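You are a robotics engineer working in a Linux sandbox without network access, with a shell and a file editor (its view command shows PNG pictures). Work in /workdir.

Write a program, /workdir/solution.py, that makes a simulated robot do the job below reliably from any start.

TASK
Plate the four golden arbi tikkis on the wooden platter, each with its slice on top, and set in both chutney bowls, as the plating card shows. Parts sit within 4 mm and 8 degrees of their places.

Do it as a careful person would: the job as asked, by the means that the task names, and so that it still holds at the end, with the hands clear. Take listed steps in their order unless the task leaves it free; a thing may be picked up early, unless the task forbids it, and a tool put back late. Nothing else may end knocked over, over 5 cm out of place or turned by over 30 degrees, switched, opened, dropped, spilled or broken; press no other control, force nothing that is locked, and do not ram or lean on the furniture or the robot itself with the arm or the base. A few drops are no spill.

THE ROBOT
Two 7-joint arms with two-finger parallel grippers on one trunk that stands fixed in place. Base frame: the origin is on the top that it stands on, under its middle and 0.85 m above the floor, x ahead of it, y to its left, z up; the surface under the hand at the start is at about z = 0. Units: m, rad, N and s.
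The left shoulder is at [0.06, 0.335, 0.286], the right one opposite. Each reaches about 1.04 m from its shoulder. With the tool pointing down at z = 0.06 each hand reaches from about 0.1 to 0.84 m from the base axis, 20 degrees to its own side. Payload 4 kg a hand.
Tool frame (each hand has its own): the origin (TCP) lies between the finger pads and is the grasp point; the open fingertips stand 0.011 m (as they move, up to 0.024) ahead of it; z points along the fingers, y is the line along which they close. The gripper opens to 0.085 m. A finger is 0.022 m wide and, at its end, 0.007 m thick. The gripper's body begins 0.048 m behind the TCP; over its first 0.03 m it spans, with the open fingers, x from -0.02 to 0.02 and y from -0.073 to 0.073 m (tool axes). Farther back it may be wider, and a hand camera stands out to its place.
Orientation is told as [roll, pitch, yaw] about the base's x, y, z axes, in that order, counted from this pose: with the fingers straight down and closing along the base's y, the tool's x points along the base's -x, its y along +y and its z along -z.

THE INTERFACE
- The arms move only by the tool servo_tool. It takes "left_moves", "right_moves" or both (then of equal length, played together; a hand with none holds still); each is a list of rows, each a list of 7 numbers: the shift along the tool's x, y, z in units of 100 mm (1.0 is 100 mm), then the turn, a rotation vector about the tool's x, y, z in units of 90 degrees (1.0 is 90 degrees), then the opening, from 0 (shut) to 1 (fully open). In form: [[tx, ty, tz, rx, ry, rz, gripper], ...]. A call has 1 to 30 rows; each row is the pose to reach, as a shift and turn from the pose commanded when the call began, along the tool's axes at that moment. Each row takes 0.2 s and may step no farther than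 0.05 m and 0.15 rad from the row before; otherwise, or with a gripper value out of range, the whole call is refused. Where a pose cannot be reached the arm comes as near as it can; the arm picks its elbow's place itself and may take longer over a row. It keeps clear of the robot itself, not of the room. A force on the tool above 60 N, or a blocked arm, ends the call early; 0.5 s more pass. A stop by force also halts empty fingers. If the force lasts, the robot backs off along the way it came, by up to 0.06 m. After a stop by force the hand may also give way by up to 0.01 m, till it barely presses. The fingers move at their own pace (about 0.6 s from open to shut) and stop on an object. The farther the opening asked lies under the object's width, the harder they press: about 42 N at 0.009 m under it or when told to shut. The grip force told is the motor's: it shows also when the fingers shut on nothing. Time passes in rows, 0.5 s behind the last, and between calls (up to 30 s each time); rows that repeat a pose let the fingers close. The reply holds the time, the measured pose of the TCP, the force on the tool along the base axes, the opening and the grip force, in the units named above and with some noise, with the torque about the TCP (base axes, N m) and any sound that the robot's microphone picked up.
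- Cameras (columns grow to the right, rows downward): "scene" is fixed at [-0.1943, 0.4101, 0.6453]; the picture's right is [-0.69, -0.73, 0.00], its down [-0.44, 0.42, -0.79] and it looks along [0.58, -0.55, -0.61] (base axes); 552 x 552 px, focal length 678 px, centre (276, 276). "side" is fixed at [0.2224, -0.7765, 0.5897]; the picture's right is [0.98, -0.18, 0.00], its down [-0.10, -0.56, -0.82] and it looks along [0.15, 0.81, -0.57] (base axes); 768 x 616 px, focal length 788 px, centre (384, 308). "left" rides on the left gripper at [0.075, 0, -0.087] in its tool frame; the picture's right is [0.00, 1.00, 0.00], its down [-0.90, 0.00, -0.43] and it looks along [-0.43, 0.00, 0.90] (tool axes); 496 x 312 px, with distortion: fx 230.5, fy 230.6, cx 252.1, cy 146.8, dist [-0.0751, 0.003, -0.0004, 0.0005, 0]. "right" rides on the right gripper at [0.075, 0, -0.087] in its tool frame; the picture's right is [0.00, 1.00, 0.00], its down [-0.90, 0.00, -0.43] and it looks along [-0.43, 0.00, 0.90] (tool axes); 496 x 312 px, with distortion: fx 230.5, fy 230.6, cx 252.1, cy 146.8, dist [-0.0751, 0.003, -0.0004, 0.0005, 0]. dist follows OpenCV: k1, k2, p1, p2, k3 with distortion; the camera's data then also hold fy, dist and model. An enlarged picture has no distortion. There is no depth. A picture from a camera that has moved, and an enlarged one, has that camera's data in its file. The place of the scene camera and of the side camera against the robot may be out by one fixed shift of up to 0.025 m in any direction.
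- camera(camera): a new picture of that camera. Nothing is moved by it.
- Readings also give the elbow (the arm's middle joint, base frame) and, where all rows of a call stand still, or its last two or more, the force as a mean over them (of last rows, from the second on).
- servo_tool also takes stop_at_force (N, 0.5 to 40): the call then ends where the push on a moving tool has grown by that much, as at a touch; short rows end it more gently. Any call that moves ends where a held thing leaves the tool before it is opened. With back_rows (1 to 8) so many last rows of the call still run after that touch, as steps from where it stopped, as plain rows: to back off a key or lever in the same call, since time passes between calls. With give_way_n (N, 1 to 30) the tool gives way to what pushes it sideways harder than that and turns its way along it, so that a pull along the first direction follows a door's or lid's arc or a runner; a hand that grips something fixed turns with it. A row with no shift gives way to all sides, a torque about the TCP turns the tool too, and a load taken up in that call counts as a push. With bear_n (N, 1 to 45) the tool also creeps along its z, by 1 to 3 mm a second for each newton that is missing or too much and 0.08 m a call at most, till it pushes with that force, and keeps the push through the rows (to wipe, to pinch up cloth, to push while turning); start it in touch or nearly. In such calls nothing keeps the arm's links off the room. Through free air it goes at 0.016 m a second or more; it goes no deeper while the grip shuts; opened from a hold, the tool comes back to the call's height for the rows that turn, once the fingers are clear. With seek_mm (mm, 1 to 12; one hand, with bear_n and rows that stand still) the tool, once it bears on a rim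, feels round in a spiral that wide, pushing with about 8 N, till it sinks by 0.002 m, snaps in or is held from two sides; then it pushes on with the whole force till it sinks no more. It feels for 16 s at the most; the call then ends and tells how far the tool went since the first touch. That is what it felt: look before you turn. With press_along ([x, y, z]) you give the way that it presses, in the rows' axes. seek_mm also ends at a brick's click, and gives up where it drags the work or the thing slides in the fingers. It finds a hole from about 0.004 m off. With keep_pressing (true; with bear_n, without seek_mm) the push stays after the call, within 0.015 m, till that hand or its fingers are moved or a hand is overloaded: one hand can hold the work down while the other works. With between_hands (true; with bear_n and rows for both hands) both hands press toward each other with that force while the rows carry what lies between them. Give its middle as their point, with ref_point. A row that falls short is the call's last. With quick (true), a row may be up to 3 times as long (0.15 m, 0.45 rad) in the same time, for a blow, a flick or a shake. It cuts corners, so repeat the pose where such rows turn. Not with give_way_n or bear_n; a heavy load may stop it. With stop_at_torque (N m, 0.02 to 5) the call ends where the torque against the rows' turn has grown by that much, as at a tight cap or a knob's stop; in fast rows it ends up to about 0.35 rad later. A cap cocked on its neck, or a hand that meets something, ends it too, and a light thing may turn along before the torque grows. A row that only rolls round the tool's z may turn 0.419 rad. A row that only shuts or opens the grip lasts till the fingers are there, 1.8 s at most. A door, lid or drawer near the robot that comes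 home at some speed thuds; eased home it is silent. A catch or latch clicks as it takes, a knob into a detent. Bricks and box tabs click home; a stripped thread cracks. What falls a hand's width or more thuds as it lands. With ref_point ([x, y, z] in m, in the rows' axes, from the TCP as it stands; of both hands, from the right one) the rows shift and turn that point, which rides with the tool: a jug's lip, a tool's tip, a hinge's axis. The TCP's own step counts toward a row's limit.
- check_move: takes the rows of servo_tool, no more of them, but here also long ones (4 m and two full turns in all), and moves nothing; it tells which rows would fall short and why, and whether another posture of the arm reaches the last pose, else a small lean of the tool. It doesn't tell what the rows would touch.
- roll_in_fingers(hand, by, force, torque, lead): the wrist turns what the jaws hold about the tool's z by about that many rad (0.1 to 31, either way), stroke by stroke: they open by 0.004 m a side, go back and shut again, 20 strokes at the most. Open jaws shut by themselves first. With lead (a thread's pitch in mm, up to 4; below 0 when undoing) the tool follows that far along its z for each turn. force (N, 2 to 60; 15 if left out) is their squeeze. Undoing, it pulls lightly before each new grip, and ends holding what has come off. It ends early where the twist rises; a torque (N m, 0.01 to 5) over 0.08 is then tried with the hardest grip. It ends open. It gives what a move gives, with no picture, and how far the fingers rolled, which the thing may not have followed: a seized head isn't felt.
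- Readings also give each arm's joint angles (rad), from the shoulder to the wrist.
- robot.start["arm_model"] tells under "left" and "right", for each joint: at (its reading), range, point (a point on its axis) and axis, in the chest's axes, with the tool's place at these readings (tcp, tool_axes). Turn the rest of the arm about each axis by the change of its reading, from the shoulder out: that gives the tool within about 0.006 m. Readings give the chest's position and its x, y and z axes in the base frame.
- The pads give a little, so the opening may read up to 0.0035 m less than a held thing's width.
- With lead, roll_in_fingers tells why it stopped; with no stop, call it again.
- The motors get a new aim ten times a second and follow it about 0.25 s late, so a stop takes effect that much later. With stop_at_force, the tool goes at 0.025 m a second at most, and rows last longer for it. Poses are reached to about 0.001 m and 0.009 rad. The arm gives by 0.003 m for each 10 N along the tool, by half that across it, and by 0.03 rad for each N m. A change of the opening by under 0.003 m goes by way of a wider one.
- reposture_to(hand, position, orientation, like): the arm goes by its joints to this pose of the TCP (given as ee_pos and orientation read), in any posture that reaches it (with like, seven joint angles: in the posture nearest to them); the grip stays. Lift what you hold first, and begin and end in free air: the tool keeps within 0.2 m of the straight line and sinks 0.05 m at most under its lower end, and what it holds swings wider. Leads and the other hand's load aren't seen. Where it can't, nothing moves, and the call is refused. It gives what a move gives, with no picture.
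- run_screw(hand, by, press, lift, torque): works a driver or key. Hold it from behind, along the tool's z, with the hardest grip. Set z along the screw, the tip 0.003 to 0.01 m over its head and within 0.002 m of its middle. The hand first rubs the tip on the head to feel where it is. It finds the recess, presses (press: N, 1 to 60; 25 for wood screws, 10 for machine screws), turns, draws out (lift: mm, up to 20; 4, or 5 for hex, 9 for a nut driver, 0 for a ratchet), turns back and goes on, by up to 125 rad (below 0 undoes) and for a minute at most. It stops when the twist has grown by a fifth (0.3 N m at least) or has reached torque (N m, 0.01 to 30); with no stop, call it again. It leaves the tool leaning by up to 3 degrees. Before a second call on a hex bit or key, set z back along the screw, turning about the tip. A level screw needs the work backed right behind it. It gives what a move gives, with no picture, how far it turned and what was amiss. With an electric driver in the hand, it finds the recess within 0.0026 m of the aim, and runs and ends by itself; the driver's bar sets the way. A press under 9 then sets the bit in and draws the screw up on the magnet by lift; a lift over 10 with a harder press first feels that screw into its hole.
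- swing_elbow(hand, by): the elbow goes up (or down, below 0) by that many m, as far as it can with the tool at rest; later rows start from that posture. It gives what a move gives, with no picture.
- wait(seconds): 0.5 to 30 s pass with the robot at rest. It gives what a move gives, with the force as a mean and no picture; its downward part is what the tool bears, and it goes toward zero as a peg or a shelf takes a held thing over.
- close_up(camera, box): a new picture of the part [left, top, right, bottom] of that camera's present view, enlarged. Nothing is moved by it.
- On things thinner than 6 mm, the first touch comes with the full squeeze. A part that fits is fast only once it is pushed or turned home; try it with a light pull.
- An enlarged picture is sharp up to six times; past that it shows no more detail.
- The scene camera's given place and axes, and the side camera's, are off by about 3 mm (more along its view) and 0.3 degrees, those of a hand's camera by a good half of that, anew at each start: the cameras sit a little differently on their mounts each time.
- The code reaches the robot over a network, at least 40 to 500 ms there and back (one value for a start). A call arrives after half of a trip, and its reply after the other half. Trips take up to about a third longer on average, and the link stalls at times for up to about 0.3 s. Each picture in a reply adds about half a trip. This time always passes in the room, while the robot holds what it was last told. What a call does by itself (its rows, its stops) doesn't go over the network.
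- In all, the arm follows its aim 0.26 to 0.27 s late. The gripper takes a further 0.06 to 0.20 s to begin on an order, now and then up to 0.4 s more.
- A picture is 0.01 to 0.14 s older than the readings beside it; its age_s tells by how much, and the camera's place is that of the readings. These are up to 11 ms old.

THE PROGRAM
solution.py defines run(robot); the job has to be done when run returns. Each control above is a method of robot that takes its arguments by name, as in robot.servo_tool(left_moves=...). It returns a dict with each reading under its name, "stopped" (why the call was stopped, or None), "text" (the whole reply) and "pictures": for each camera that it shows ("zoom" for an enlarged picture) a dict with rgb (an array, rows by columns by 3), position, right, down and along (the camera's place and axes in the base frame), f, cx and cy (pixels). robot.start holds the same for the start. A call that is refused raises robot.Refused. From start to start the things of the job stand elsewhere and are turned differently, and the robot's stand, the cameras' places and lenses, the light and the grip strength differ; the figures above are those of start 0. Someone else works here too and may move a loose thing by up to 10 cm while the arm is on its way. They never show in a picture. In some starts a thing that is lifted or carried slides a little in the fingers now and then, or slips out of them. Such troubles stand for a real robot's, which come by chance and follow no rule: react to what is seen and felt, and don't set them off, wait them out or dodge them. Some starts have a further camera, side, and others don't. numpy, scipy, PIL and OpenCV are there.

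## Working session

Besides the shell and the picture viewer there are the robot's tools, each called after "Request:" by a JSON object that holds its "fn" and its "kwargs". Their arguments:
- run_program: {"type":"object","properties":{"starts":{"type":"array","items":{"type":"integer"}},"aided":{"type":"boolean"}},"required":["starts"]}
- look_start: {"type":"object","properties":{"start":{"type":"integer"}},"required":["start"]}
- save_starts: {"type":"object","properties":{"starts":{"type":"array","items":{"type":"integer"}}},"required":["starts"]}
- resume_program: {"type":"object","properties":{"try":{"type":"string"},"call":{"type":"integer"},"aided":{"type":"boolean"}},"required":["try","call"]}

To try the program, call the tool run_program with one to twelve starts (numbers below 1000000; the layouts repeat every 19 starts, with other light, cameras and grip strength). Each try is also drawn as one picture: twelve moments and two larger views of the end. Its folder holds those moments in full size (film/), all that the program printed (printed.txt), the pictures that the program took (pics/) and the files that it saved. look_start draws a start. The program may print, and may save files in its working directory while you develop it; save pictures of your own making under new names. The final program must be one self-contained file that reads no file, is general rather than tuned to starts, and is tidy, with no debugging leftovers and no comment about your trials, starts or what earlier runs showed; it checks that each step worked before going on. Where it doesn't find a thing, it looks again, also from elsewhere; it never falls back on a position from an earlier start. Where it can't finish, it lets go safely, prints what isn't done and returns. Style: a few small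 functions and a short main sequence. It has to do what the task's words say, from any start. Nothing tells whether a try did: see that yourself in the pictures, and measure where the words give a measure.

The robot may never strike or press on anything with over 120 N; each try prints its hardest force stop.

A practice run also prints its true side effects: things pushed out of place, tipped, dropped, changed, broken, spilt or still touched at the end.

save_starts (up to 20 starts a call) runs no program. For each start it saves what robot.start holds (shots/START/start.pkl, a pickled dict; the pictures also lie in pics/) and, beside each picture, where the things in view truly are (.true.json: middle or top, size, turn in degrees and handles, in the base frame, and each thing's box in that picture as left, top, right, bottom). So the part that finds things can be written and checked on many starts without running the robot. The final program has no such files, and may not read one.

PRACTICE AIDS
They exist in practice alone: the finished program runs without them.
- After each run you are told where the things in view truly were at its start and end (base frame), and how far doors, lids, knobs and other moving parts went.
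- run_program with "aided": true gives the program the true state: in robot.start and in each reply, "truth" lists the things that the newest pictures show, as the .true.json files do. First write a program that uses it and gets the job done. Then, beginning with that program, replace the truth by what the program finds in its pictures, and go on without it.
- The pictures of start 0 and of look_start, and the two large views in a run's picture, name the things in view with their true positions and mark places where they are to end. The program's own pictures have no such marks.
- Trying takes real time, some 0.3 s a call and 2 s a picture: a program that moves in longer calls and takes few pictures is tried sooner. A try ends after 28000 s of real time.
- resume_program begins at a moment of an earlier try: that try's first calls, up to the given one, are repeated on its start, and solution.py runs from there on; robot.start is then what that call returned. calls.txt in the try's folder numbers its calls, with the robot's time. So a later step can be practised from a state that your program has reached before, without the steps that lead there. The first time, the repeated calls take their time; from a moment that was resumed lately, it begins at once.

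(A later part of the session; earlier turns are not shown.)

```bash
cd /workdir/dev; ls -la; cat build.sh; cat p1_see.py
```

```text
total 208
drwxr-xr-x  2 agent agent  4096 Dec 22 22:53 .
drwxr-xr-x 10 agent agent  4096 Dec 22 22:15 ..
-rw-r--r--  1 agent agent  1267 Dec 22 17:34 base.py
-rwxr-xr-x  1 agent agent   297 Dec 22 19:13 build.sh
-rw-r--r--  1 agent agent 41997 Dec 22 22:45 clean.py
-rw-r--r--  1 agent agent  5591 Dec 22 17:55 collect0.py
-rw-r--r--  1 agent agent  2746 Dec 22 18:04 collect1_body.py
-rw-r--r--  1 agent agent  1937 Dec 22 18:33 colstat.py
-rw-r--r--  1 agent agent  1007 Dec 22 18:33 data.py
-rw-r--r--  1 agent agent  1075 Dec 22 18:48 ev_col.py
-rw-r--r--  1 agent agent  1090 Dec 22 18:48 ev_det.py
-rw-r--r--  1 agent agent  1133 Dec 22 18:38 ev_fit.py
-rw-r--r--  1 agent agent   371 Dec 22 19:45 ev_hand.py
-rw-r--r--  1 agent agent   768 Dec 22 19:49 ev_hand2.py
-rw-r--r--  1 agent agent  1073 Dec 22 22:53 ev_lead.py
-rw-r--r--  1 agent agent  1438 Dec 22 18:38 ev_mount.py
-rw-r--r--  1 agent agent  1209 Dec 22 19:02 ev_part.py
-rw-r--r--  1 agent agent  1591 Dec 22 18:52 ev_shape.py
-rw-r--r--  1 agent agent   538 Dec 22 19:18 ev_sl.py
-rw-r--r--  1 agent agent   966 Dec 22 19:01 ev_surv.py
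-rw-r--r--  1 agent agent  1595 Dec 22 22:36 ev_top.py
-rw-r--r--  1 agent agent  1036 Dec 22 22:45 ev_top2.py
-rw-r--r--  1 agent agent  1261 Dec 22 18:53 ev_tune.py
-rw-r--r--  1 agent agent  2915 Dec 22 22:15 lay.py
-rw-r--r--  1 agent agent     0 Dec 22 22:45 log.txt
-rw-r--r--  1 agent agent   815 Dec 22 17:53 mont.py
-rw-r--r--  1 agent agent  3232 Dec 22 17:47 mot0.py
-rw-r--r--  1 agent agent  2789 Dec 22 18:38 mounts.pkl
-rw-r--r--  1 agent agent 15935 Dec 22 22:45 p1_see.py
-rw-r--r--  1 agent agent 13559 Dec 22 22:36 p2_move.py
-rw-r--r--  1 agent agent 12503 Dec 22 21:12 p3_job.py
-rw-r--r--  1 agent agent  6133 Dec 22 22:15 p9_log.py
#!/bin/bash
cd /workdir/dev
cat p1_see.py p2_move.py p3_job.py > clean.py
if [ "$1" = clean ]; then cp clean.py ../solution.py; else cat clean.py p9_log.py > ../solution.py; fi
python3 -c "import sys; sys.path.insert(0,'/workdir'); sys.dont_write_bytecode=True; import solution" && wc -l clean.py
"""Plates the arbi tikkis, their slices and the two chutney bowls as the plating card shows."""
from dataclasses import dataclass
from itertools import product

import cv2
import numpy as np
from numpy.linalg import inv, norm
from scipy.spatial.transform import Rotation


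class Trouble(Exception):
    """A step did not work out."""


class OutOfReach(Trouble):
    """This hand has no way to do the step."""


# ---------------------------------------------------------------- the things and the plating card

@dataclass(frozen=True)
class Kind:
    """A sort of thing: half sizes, outline, the log-RGB mix (or mixes) that steps across the outline, and its colour."""
    name: str
    half: tuple
    outline: str
    contrast: tuple
    colour: tuple = ()
    colour_spread: tuple = ()


TIKKI = Kind("tikki", (0.0255, 0.0175, 0.008), "patty", (1.5, 0, -1), (5.27, 0.27, -0.53), (0.35, 0.24, 0.35))
CUCUMBER = Kind("cucumber slice", (0.014, 0.014, 0.0055), "face", (0, 0.5, 0.5), (5.5, -0.1, -0.36), (0.3, 0.09, 0.22))
ONION = Kind("onion slice", (0.014, 0.014, 0.0055), "face", (0, 0.5, 0.5), (5.1, 0.3, 0.14), (0.6, 0.25, 0.12))
MINT = Kind("mint bowl", (0.026, 0.026, 0.015), "rim", (0, 0, 1), (5.0, -0.3, -0.62), (0.35, 0.13, 0.25))
TAMARIND = Kind("tamarind bowl", (0.026, 0.026, 0.015), "rim", (0, 0, 1), (4.3, 0.66, -0.15), (0.55, 0.28, 0.14))
TOPPLED = Kind("toppled bowl", (0.026, 0.026, 0.015), "cup", ((0, 2.5, 0), (1, -2.5, -2.5), (0, 0, 2.5)))
LEAF = Kind("leaf", (0.033, 0.120, 0.0), "rectangle", (-1.5, 1.5, 0), (5.1, -0.43, -0.72), (0.4, 0.2, 0.35))
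SLATE = Kind("slate", (0.15, 0.24, 0.005), "rectangle", (-2, 0, 1.5), (4.55, 0.03, -0.03), (0.35, 0.12, 0.12))
TRAY = Kind("tray", (0.0425, 0.175, 0.004), "rectangle", (0, 1, 0), (5.5, 0.03, -0.05), (0.3, 0.15, 0.2))


@dataclass(frozen=True)
class Place:
    """Where a part's middle belongs, from the leaf's middle: x toward the bowls, y to the left, z up."""
    kind: Kind
    at: tuple


ROW = (0.0885, 0.0295, -0.0295, -0.0885)
PLACES = (Place(MINT, (0.068, 0.045, 0.007)), Place(TAMARIND, (0.068, -0.045, 0.007)),
          *(Place(TIKKI, (0, y, 0.008)) for y in ROW),
          *(Place(CUCUMBER, (0, y, 0.0215)) for y in ROW[0::2]),
          *(Place(ONION, (0, y, 0.0215)) for y in ROW[1::2]))

LEAF_HEIGHT = 0.028
PART_HEIGHT = 0.024  # about where the tops of loose parts are
FINGER_ROW = 176  # the fingers cover a hand's picture from this row down
CELL = 0.002
GRID = np.stack(np.meshgrid(np.arange(0.05, 0.62, CELL), np.arange(-0.52, 0.52, CELL), indexing="ij"), -1)


# ---------------------------------------------------------------- geometry

def pose(position=(0, 0, 0), turn=(0, 0, 0)):
    """The 4x4 pose (or a stack of them) with this position and rotation vector."""
    position, turn = np.broadcast_arrays(np.asarray(position, float), np.asarray(turn, float))
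    result = np.zeros(position.shape[:-1] + (4, 4))
    result[..., :3, :3] = Rotation.from_rotvec(turn.reshape(-1, 3).copy()).as_matrix().reshape(turn.shape + (3,))
    result[..., :3, 3], result[..., 3, 3] = position, 1
    return result


def about(axis, angle):
    return pose(turn=np.multiply.outer(angle, np.eye(3)["xyz".index(axis)]))


def apply(frame, points):
    return np.asarray(points) @ frame[..., :3, :3].swapaxes(-1, -2) + frame[..., None, :3, 3]


def angle_between(first, second):
    return np.arccos(np.clip(((first[..., :3, :3] * second[..., :3, :3]).sum((-1, -2)) - 1) / 2, -1, 1))


def unit(vectors):
    return vectors / (norm(vectors, axis=-1, keepdims=True) + 1e-12)


def circle(count):
    angles = np.linspace(0, 2 * np.pi, count, endpoint=False)
    return np.stack([np.cos(angles), np.sin(angles), 0 * angles], -1)


def grid_at(height):
    return np.dstack([GRID, np.full(GRID.shape[:2], height)])


def best_cell(scores):
    return GRID[np.unravel_index(scores.argmax(), scores.shape)]


@dataclass
class Solid:
    """An upright prism in its own frame: a box whose corners may be rounded, up to a cylinder."""
    frame: np.ndarray
    half: tuple
    rounding: float = 0.0

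    def distance(self, points):
        local = np.abs(apply(inv(self.frame), points)) - self.half
        side = local[..., :2] + self.rounding
        flat = norm(np.maximum(side, 0), axis=-1) + np.minimum(side.max(-1), 0) - self.rounding
        both = np.stack([flat, local[..., 2]], -1)
        return norm(np.maximum(both, 0), axis=-1) + np.minimum(both.max(-1), 0)

    def under(self, points, margin=0.0):
        return (np.abs(apply(inv(self.frame), points)[..., :2]) < np.add(self.half[:2], margin)).all(-1)


# ---------------------------------------------------------------- measuring in pictures

class View:
    """A hand camera's picture with the camera's pose and lens."""

    def __init__(self, picture):
        self.pose = pose(picture["position"])
        self.pose[:3, :3] = np.stack([picture["right"], picture["down"], picture["along"]], 1)
        self.focal = np.array([picture["f"], picture.get("fy", picture["f"])])
        self.centre = np.array([picture["cx"], picture["cy"]])
        self.radial = picture.get("dist", (0, 0))[:2]
        self.log = np.log(picture["rgb"].astype(np.float32) + 8)

    def pixels(self, local):
        flat = np.clip(local[..., :2] / np.maximum(local[..., 2:], 1e-3), -1.6, 1.6)
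        square = (flat ** 2).sum(-1, keepdims=True)
        return self.centre + self.focal * flat * (1 + square * (self.radial[0] + square * self.radial[1]))

    def sample(self, image, local):
        """The image's values at rows of points in the camera's frame; NaN outside of it."""
        return cv2.remap(image, self.pixels(local).astype(np.float32), None, cv2.INTER_LINEAR, borderValue=[np.nan] * 3)

    def colours(self, points):
        """Log green, log red over green and log blue over green at rows of points in the base frame."""
        image = cv2.GaussianBlur(self.log, None, 0.003 * self.focal[0])
        red, green, blue = np.moveaxis(self.sample(image, apply(inv(self.pose), points)), -1, 0)
        return np.stack([green, red - green, blue - green], -1)


def likeness(kind, colours):
    misfit = (colours - np.float32(kind.colour)) / np.float32(kind.colour_spread)
    return np.nan_to_num(np.exp(-0.5 * (misfit ** 2).sum(-1)))


def is_wood(colours):
    green, red, blue = np.moveaxis(colours, -1, 0)
    return (red > 0) & (red < 0.12 - 1.2 * blue) & (red - blue > np.where(green > 4.3, 0.2, 0.6))


def cup_edges(eye):
    """Points along the edges of a bowl that are seen from `eye` in its own frame."""
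    radius, taper, end = 0.0236, 0.16, np.copysign(0.015, eye[2])
    reach = np.arccos(np.clip((radius + taper * eye[2]) / norm(eye[:2]), -1, 1))
    corners = [(reach - 2 * np.pi, end), (reach, end), (reach, -end), (-reach, -end), (-reach, end)]
    angles, heights = np.vstack([np.linspace(*leg, endpoint=False) for leg in zip(corners, corners[1:], (32, 12, 16, 12))]).T
    spokes = (radius + taper * heights) * np.exp(1j * (angles + np.arctan2(eye[1], eye[0])))
    return np.c_[spokes.real, spokes.imag, heights]


def outline(kind, eye, gap):
    """Pairs of points on the bright and the dark side of a thing's outline, as seen from `eye` in its own frame."""
    normals, top = circle(48), np.array([0, 0, kind.half[2]])
    if kind.outline == "rim":
        rim = np.tile(top + 0.0248 * normals, (2, 1))
        return rim, rim + (gap + 0.0012) * np.r_[normals, -normals]
    if kind.outline == "face":
        points = top + 0.0128 * normals
    elif kind.outline == "cup":
        points = cup_edges(eye)
        normals = unit(np.cross(unit(np.gradient(points, axis=0)), eye - points))
    elif kind.outline == "patty":
        across = unit(np.cross(eye, [1, 0, 0]))
        normals = normals[:, :1] * across + normals[:, 1:2] * unit(np.cross(eye, across))
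        edge = np.array([0.009, 0.006, 0.008])
        points = sum(half * unit(half * normals) for half in (edge, kind.half - edge)) + [0, 0, 0.001]
    else:
        normals = np.repeat(circle(4), 24, 0)
        along = np.cross([0, 0, 1], normals) * np.tile(np.linspace(-0.92, 0.92, 24), 4)[:, None]
        points = top + (normals + along) * kind.half
    return points - gap * normals, points + gap * normals


def edge_support(kind, view, frames, gap):
    """How well the picture shows the thing's outline at each of its poses in the camera's frame, up to 1."""
    eye = inv(frames[len(frames) // 2])[:3, 3]
    image = cv2.GaussianBlur(view.log @ np.float32(kind.contrast), None, 0.7 * gap * view.focal[0] / norm(eye))
    bright, dark = (view.sample(image, apply(frames, side)) for side in outline(kind, eye, gap))
    step = np.nan_to_num(bright - dark)
    if step.ndim == 3:
        step = 2 * (step ** 2).sum(-1)
    return (step / (np.abs(step) + 0.25)).mean(-1)


def support_in(kind, views, frames, gap):
    return np.mean([edge_support(kind, view, inv(view.pose) @ frames, gap) for view in views], 0)


def maximise(score, spread, rounds):
    """Cross-entropy search for the offsets that score best, from a coarse edge scale to a fine one."""
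    random, mean, scatter = np.random.default_rng(0), np.zeros(len(spread)), np.eye(len(spread))
    for gap in np.geomspace(0.003, 0.0006, rounds):
        tries = np.insert(random.multivariate_normal(mean, scatter, 300), 150, mean, 0)
        best = tries[np.argsort(score(tries * spread, gap) - 0.002 * (tries ** 2).sum(1))[-30:]]
        scatter = 0.3 * scatter + 0.7 * (best - mean).T @ (best - mean) / len(best)
        mean = best.mean(0)
    return mean * spread


def fit(kind, views, guess, shift, tilt=0.0, yaw=0.0):
    """The pose near `guess`, within about these spreads in its own axes, whose outline fits best; and its support."""
    def score(offsets, gap):
        return support_in(kind, views, guess @ pose(offsets[:, :3], offsets[:, 3:]), gap)

    is_round = kind.half[0] == kind.half[1]
    offset = maximise(score, np.array([*shift, tilt, tilt, 0 if is_round else yaw]), 20)
    return guess @ pose(offset[:3], offset[3:]), score(offset[None], 0.001)[0]


def fit_plated(kind, views, guess):
    """As fit, for a part on the platter: a tilt or another height counts only where the pictures insist."""
    near = fit(kind, views, guess, (0.003, 0.003, 0.0005), 0, 0.1)
    far = fit(kind, views, guess, (0.004, 0.004, 0.004), 0.2, 0.15)
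    return far if far[1] > near[1] + 0.04 else near


def fit_held(kind, view, guess):
    """As fit, for a part in the fingers: one view tells its depth poorly, so it keeps the height of `guess`."""
    part, support = fit(kind, [view], guess, (0.003, 0.002, 0.003), 0, 0.1)
    ray = part[:3, 3] - view.pose[:3, 3]
    return pose(ray * (guess[2, 3] - part[2, 3]) / ray[2]) @ part, support


def fit_mount(views, leaf):
    """How a camera sits off its stated mount, from views of the leaf from opposite sides."""
    def score(offsets, gap):
        frames, mounts = leaf @ pose(offsets[:, :3], offsets[:, 3:6]), pose(offsets[:, 6:9], offsets[:, 9:])
        return np.mean([edge_support(LEAF, view, inv(view.pose @ mounts) @ frames, gap) for view in views], 0)

    offset = maximise(score, np.repeat([0.005, 0.003, 0.003, 0.03, 0.004, 0.007], [2, 1, 2, 1, 3, 3]), 50)
    return pose(offset[6:9], offset[9:])


# ---------------------------------------------------------------- finding things

def find_rectangle(kind, views, height, yaws=(0.0,)):
    """The pose of a flat rectangular thing whose middle lies at this height: first by colour, then by its edges."""
    like = np.max([likeness(kind, view.colours(grid_at(height))) for view in views], 0)
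    span = np.arange(-0.28, 0.2801, CELL)
    cells = np.stack(np.meshgrid(span, span, [0], indexing="ij"), -1)[:, :, 0]
    scores = np.array([cv2.filter2D(like, -1, np.float32(2 * shape.under(cells)) - shape.under(cells, 0.025))
                       for shape in (Solid(about("z", yaw), kind.half) for yaw in yaws)])
    best = scores.max((1, 2)).argmax()
    guess = pose([*best_cell(scores[best]), height], [0, 0, yaws[best]])
    if like[Solid(guess, kind.half).under(grid_at(height))].mean() < 0.15:
        raise Trouble(f"the {kind.name} was not seen")
    guesses = guess @ pose(np.outer(np.linspace(-0.5, 0.5, 51), [kind.half[0], 0, 0]))
    guess = guesses[support_in(kind, views, guesses, 0.003).argmax()]
    return fit(kind, views, guess, (0.004, 0.004, 0), 0, 0.04 if len(yaws) > 1 else 0.005)[0]


def find_leaf(views):
    """The leaf's pose, with x pointing to its pale stem, beyond which the bowls stand."""
    def stem_brightness(frame):
        line = apply(frame, np.linspace([LEAF.half[0] - 0.003, -0.1, 0], [LEAF.half[0] - 0.003, 0.1, 0], 50))
        return np.nanmean([view.colours(line[None])[..., 0] for view in views])

    leaf = find_rectangle(LEAF, views, LEAF_HEIGHT, np.arange(0, np.pi, 0.08))
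    return max(leaf, leaf @ about("z", np.pi), key=stem_brightness)


def spots(kind, colours):
    """For each cell of GRID, how much it looks like the middle of such a part: right colour, an edge all round."""
    def shifted(image, way):
        return np.roll(image, np.rint(way[:2] / CELL).astype(int), (0, 1))

    like, inner, outer = likeness(kind, colours), 0.6 * kind.half[1], kind.half[1] + 0.007
    steps = [norm((shifted(colours, inner * way) - shifted(colours, outer * way)) * np.float32([2, 3, 3]), axis=-1)
             for way in circle(12)]
    edge = np.nan_to_num(np.minimum(steps, 1), nan=0.4).mean(0)
    return cv2.GaussianBlur(np.mean([shifted(like, inner * way) for way in circle(12)], 0) * edge ** 2, None, 1)


def triangulate(kind, views, near):
    """The point at which the views agree on the middle of a part's top, within a few centimetres of `near`."""
    matrix, vector = 0.002 * np.eye(3), 0.002 * near
    for view in views:
        scores = spots(kind, view.colours(grid_at(near[2]))) * (norm(GRID - near[:2], axis=-1) < 0.03)
        way = unit(np.r_[best_cell(scores), near[2]] - view.pose[:3, 3])
        across = np.eye(3) - np.outer(way, way)
        matrix, vector = matrix + across, vector + across @ view.pose[:3, 3]
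    return np.linalg.solve(matrix, vector)


def measure(kind, views, near, floors):
    """The pose of such a part near this point, or None; it counts as tilted more readily on the edge of a floor."""
    def best(turns, tilt):
        return max((fit(kind, views, pose(middle, turn), (0.003, 0.003, 0.004), tilt, 0.4) for turn in turns),
                   key=lambda found: found[1])

    middle = triangulate(kind, views, near) - [0, 0, 0.005]
    yaws = [(0, 0, yaw) for yaw in ((0, 1.05, 2.1) if kind is TIKKI else (0,))]
    level, tilted = best(yaws, 0), best(yaws if kind is TIKKI else 0.4 * circle(5), 0.25)
    footprint = apply(tilted[0], 0.85 * circle(16) * kind.half)
    on_edge = any(0 < floor.under(footprint).mean() < 1 for floor in floors)
    part, support = tilted if tilted[1] > level[1] + (0.003 if on_edge else 0.025) else level
    top = apply(part, 0.5 * circle(16) * kind.half + [0, 0, 0.005])
    colours = np.array([view.colours(top[None]) for view in views])
    looks_like = max((place.kind for place in PLACES), key=lambda other: likeness(other, colours).mean())
    return part if support > 0.48 and looks_like is kind else None


def measure_toppled(views, near):
    """The pose of a bowl near this point, however far it leans over, and its support."""
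    steps = np.linspace(-0.02, 0.02, 9)
    points, guesses = near + np.array(list(product(steps, steps, steps[1:]))), []
    for turn in [tilt * way for tilt, count in ((0, 1), (0.45, 6), (0.9, 12), (1.4, 24)) for way in circle(count)]:
        scores = support_in(TOPPLED, views, pose(points, turn), 0.003)
        guesses.append((pose(points[scores.argmax()], turn), scores.max()))
    guesses.sort(key=lambda guess: -guess[1])
    return max((fit(TOPPLED, views, guess, (0.004,) * 3, 0.15) for guess, _ in guesses[:10]), key=lambda found: found[1])
```

```bash
cd /workdir/dev; cat p2_move.py
```

```text
# ---------------------------------------------------------------- the hands

DOWN = about("y", np.pi)
FULL_OPENING = 0.085
BOWL_SQUEEZE, FOOD_SQUEEZE = 0.011, 0.006  # how far under a part's width the fingers are told to shut
CARRY_HEIGHT = 0.10
WRIST_LENGTH = 0.3095
TURNING_ZONE = (0.26, 0.35)  # the x range in which a hand can swing round, clear of the trunk and the card


def tip_length(opening):
    """How far the fingertips stand ahead of the TCP at this opening."""
    return np.interp(opening, [0.013, 0.028, 0.04, 0.055, 0.07, 0.085], [0.0243, 0.0237, 0.0225, 0.0199, 0.0162, 0.0109])


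def hand_points(opening, tip):
    """Points on the fingers, body, camera and wrist, in the tool's frame."""
    fingers = [(x, side * (opening / 2 + out), tip - back) for x in np.linspace(-0.011, 0.011, 5) for side in (1, -1)
               for out, back in ((0, 0), (0.007, 0), (0.009, 0.007), (0.011, 0.015))]
    linkage = [(x, side * (opening / 2 + out), tip - back) for x in (-0.018, 0.018) for side in (1, -1)
               for out, back in ((0.014, 0.028), (0.026, 0.045))]
    body = product((-0.025, 0.025), (-0.075, 0.075), (-0.048, -0.08))
    mounts = [*product([0.105], (-0.035, 0.035), (-0.068, -0.115)), *product([-0.07], (-0.035, 0.035), [-0.088])]
    wrist = [0.05 * way - [0, 0, back] for way in circle(6) for back in (0.15, 0.24)]
    return np.array([*fingers, *linkage, *body, *mounts, *wrist])


def tool_pose(station):
    """The tool's pose for x, y, z, yaw and the two components of its tilt."""
    station = np.asarray(station, float)
    return pose(station[..., :3], station[..., [4, 5, 5]] * [1, 1, 0]) @ about("z", station[..., 3]) @ DOWN


def raised(tool):
    return pose([0, 0, max(CARRY_HEIGHT - tool[2, 3], 0)]) @ tool


class Hand:
    """One arm with its gripper and camera."""

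    def __init__(self, robot, name):
        self.robot, self.name, self.side = robot, name, 1 if name == "left" else -1
        self.shoulder = np.array([0.06, 0.335 * self.side, 0.286])
        self.opening, self.mount_error, self.shunned = FULL_OPENING, None, []
        self.read(robot.start)
        self.lens = View(robot.start["pictures"][name])
        self.mount = inv(self.pose) @ self.lens.pose

    def read(self, reply):
        turn = Rotation.from_euler("xyz", reply[f"{self.name}_orientation"]).as_rotvec()
        self.pose = pose(reply[f"{self.name}_ee_pos"], turn) @ DOWN
        self.width, self.joints = reply[f"{self.name}_width"], reply[f"{self.name}_joint angles"]

    def posture(self, tools):
        """For tool poses: the tilt, and the wrist's distance, bearing from the shoulder and twist (0 to 2 pi)."""
        up = -tools[..., :3, 2]
        tilt = unit(np.cross([0, 0, 1], up)) * np.arccos(np.clip(up[..., 2:], -1, 1))
        level = pose(turn=-tilt) @ tools @ DOWN
        wrist = tools[..., :3, 3] + WRIST_LENGTH * up - self.shoulder
        bearing = np.arctan2(wrist[..., 1], wrist[..., 0])
        twist = self.side * (np.arctan2(level[..., 1, 0], level[..., 0, 0]) - bearing) % (2 * np.pi)
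        return tilt, norm(wrist, axis=-1), bearing, twist

    def station(self, tool=None):
        """A tool pose (the present one if left out) as x, y, z, yaw and tilt, the yaw unwound as the wrist turns."""
        tilt, _, bearing, twist = self.posture(self.pose if tool is None else tool)
        if tool is None:
            tool, twist = self.pose, np.unwrap([np.pi - self.joints[6], twist])[1]
        return np.r_[tool[:3, 3], bearing + self.side * twist, tilt[:2]]

    def strain(self, tools):
        """A cost that grows toward the limits of the arm's reach and of its last joint."""
        _, reach, _, twist = self.posture(tools)
        excess = ((0.29 - reach) / 0.015, (reach - 0.70) / 0.012, (np.abs(twist - np.pi) - 2.6) / 0.2)
        return sum(np.maximum(value, 0) ** 2 for value in excess)

    def route(self, *tools):
        """Stations through these poses: up, across, down, with larger turns made in the turning zone."""
        way = [self.station()]
        for end in map(self.station, tools):
            legs = np.array([way[-1], way[-1], end, end])
            legs[:, 2] = np.maximum(legs[:, 2], CARRY_HEIGHT)
            if abs(end[3] - way[-1][3]) > 0.6:
                legs[1:3, 0] = np.clip(legs[1:3, 0], *TURNING_ZONE)
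            way += [*legs, end]
        return way

    @staticmethod
    def steps(way, shift, turn):
        stations = []
        for start, end in zip(way, way[1:]):
            length = max(norm((end - start)[:3]) / shift, norm((end - start)[3:]) / turn)
            stations += list(np.linspace(start, end, int(np.ceil(length - 1e-6)) + 1)[1:])
        return stations + [way[-1]]

    def rows(self, stations):
        moves = inv(self.pose) @ tool_pose(stations)
        turns = Rotation.from_matrix(moves[:, :3, :3]).as_rotvec() / (np.pi / 2)
        rows = np.c_[10 * moves[:, :3, 3], turns, np.full(len(moves), self.opening / FULL_OPENING)]
        return {f"{self.name}_moves": rows.tolist()}

    def can_reach(self, *tools):
        return "fall short" not in self.robot.check_move(**self.rows(self.steps(self.route(*tools), 0.4, 1.3)[:30]))["text"]

    def follow(self, way, step=0.035, **guard):
        """Moves through the stations; False if the hand was stopped or fell short."""
        stations = self.steps(way, step, 0.12)
        for first in range(0, len(stations), 24):
            chunk = stations[first:first + 24]
            reply = self.robot.servo_tool(**self.rows(chunk), **guard)
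            self.read(reply)
            if reply["stopped"] or norm(self.pose[:3, 3] - chunk[-1][:3]) > 0.009:
                return False
        return True

    def travel(self, tool):
        return self.follow(self.route(tool))

    def shift_to(self, position, step=0.035, **guard):
        here = self.station()
        return self.follow([here, np.r_[position, here[3:]]], step, **guard)

    def creep(self, target, way_back, distances):
        """Feels its way to `target` by these distances from it, correcting the course at each; False at a touch."""
        return all(self.shift_to(target + distance * way_back, 0.005 if distance > 0.005 else 0.0015, stop_at_force=3)
                   for distance in distances)

    def grip(self, opening):
        self.opening = opening
        self.follow([self.station()])

    def holds(self, width):
        return abs(self.width - width) < 0.0038

    def let_go(self):
        self.grip(min(self.width + 0.01, FULL_OPENING))
        self.shift_to(self.pose[:3, 3] - 0.04 * self.pose[:3, 2], 0.02)
        self.opening = FULL_OPENING

    def park(self):
        tool = tool_pose([0.4, 0.5 * self.side, 0.3, 1.5 * self.side, 0, 0])
        if norm((tool - self.pose)[:3, 3]) > 0.02:
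            self.travel(tool)

    def straighten(self):
        """Brings the arm into its usual elbow-up posture, in which the wrist's whole range is at hand."""
        if self.joints[1] < 0 or abs(self.joints[2]) > 1.5:
            tool = tool_pose([0.36, 0.15 * self.side, 0.32, self.side, 0, 0])
            _, _, bearing, twist = self.posture(tool)
            self.travel(tool)
            self.read(self.robot.reposture_to(hand=self.name, position=tool[:3, 3].tolist(), orientation=[0, 0, self.side],
                                              like=[-self.side * bearing, 0.2, 0, 1.6, 0, 1.3, np.pi - twist]))

    def view(self, picture):
        view = View(picture)
        if self.mount_error is not None:
            view.pose = view.pose @ self.mount_error
        return view

    def wide_view(self):
        picture = self.robot.camera(camera=self.name)["pictures"][self.name]
        return self.view({**picture, "rgb": picture["rgb"][:FINGER_ROW]})

    def close_view(self, points):
        pixels = self.lens.pixels(apply(inv(self.pose @ self.mount), points))
        low = np.clip(pixels.min(0), 0, [470, 286])
        high = np.clip(pixels.max(0), low + 24, [496, 312])
        return self.view(self.robot.close_up(camera=self.name, box=[*low.tolist(), *high.tolist()])["pictures"]["zoom"])

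    def choose(self, options, costs):
        """The index of the cheapest option (a few tool poses to visit in turn) that the arm really can follow."""
        costs, counted = costs + self.strain(options).sum(1), 0
        for _ in range(25):
            for tool in self.shunned[counted:]:
                near = norm(options[..., :3, 3] - tool[:3, 3], axis=-1) < 0.03
                costs = costs + 2.5 * (near & (angle_between(options, tool) < 0.3)).any(1)
            counted, best = len(self.shunned), costs.argmin()
            if costs[best] > 7:
                break
            if self.can_reach(*options[best]):
                return best
            self.shunned.append(options[best][-1 if self.can_reach(options[best][0]) else 0])
        raise OutOfReach(f"the {self.name} hand has no way there")


# ---------------------------------------------------------------- the table top

@dataclass
class Grip:
    """A way to hold a part: the tool's pose in the part's frame, the width between the pads, and its drawback."""
    tool: np.ndarray
    width: float
    cost: float


def grips(kind):
    """Grips on a part: upright or leaning, deep or shallow, and for a tikki also rolled or by its ends."""
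    lowest = {"face": 0.0015, "patty": 0.0025, "rim": 0.015}[kind.outline] - kind.half[2]
    variants = product((0, 1), (0, 0.2, -0.2)) if kind is TIKKI else [(0, 0)]
    for (by_ends, roll), lean, rise in product(variants, (0, 0.26, -0.26, 0.52, -0.52), (0, 0.0015, 0.003)):
        width = 2 * kind.half[1 - by_ends]
        tips = [-0.009 * np.sin(lean), 0, lowest + rise + 0.011 * abs(np.sin(lean))]
        tool = about("z", by_ends * np.pi / 2) @ about("x", roll) @ pose(tips, [0, lean, 0]) @ pose([0, 0, tip_length(width)])
        yield Grip(tool @ DOWN, width, 1.0 * by_ends + 3 * abs(roll) + 2.5 * lean ** 2 + 220 * rise)


class Table:
    """What a survey shows: the furniture as solids, a map of loose clutter, and where parts seem to lie."""

    def __init__(self, views, leaf):
        self.views, self.tried = views, []
        self.slate = Solid(find_rectangle(SLATE, views, 0.005), SLATE.half)
        self.tray = Solid(find_rectangle(TRAY, views, 0.014), TRAY.half)
        self.platter = Solid(leaf @ pose([0.033, 0, -0.009]), (0.07, 0.125, 0.009))
        long, wide = TRAY.half[1], TRAY.half[0]
        self.rims = [Solid(self.tray.frame @ pose(side * np.array(at)), half) for side in (1, -1) for at, half in
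                     (((wide - 0.003, 0, 0), (0.003, long, 0.004)), ((0, long - 0.003, 0), (wide, 0.003, 0.004)))]
        self.card = Solid(self.slate.frame @ pose([0.1565, 0, -0.005], [0, 0.467, 0]) @ pose([0.045, 0, 0.15]), (0.05, 0.212, 0.15))
        cells = grid_at(0.012)
        colours = np.array([view.colours(cells) for view in views])
        self.bare_slate = self.slate.under(cells) & (likeness(SLATE, colours).max(0) > 0.1)
        bare = np.select([self.platter.under(cells, 0.006), self.tray.under(cells, 0.004), self.slate.under(cells)],
                         [True, likeness(TRAY, colours).max(0) > 0.4, self.bare_slate], is_wood(colours).any(0))
        self.clutter = cv2.morphologyEx(np.uint8(~bare & ~np.isnan(colours[..., 0]).all(0)), cv2.MORPH_OPEN, np.ones((4, 4)))

    def floors(self):
        return [self.slate, self.platter, *self.rims]

    def solids(self):
        top, columns = Solid(pose([0, 0, -0.5]), (2, 2, 0.5)), [pose([0.06, y, 0]) for y in (0.335, -0.335)]
        return [top, self.card, Solid(self.tray.frame @ pose([0, 0, -0.004]), TRAY.half), *self.floors(),
                *(Solid(column, (0.06, 0.06, 0.35), 0.06) for column in columns)]

    def clear(self, kind, part):
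        """Takes a part off the clutter map."""
        self.clutter[Solid(part, np.add(kind.half, [0, 0, 0.05]), kind.half[1]).distance(grid_at(part[2, 3])) < 0.008] = 0

    def crowding(self, tools, points, others):
        """A cost for tool poses that grows as these points of the hand come near to anything."""
        cloud = apply(tools, points)
        nearest = [solid.distance(cloud).min(-1) for solid in self.solids() + others]
        cells = np.clip(np.rint((cloud[..., :2] - GRID[0, 0]) / CELL).astype(int), 0, np.array(GRID.shape[:2]) - 1)
        room = cv2.distanceTransform(1 - self.clutter, cv2.DIST_L2, 5)[cells[..., 0], cells[..., 1]] * CELL
        clutter = (np.exp(-room / 0.003) * (cloud[..., 2] < 0.04)).sum(-1) / 20
        return np.exp(-np.maximum(nearest, -0.01) / 0.0015).sum(0) + clutter

    def free_spot(self):
        return best_cell(cv2.distanceTransform(np.uint8(self.bare_slate), cv2.DIST_L2, 5))

    def leads(self, kind, taken):
        """Points at which such a part may lie, likeliest first, leaving out those tried and the `taken` ones."""
        cells = grid_at(PART_HEIGHT)
        scores = np.max([spots(kind, view.colours(cells)) for view in self.views], 0)
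        scores *= self.slate.under(cells, 0.22) & (self.card.distance(cells) > 0)
        scores += 0.3 * (scores > 0.55) * self.platter.under(cells)
        for point in taken + [point for other, point in self.tried if other is kind]:
            scores[norm(GRID - point[:2], axis=-1) < 0.024] = 0
        for _ in range(4):
            if scores.max() < 0.08:
                return
            point = np.r_[best_cell(scores), PART_HEIGHT]
            scores[norm(GRID - point[:2], axis=-1) < 0.027] = 0
            self.tried.append((kind, point))
            yield point
```

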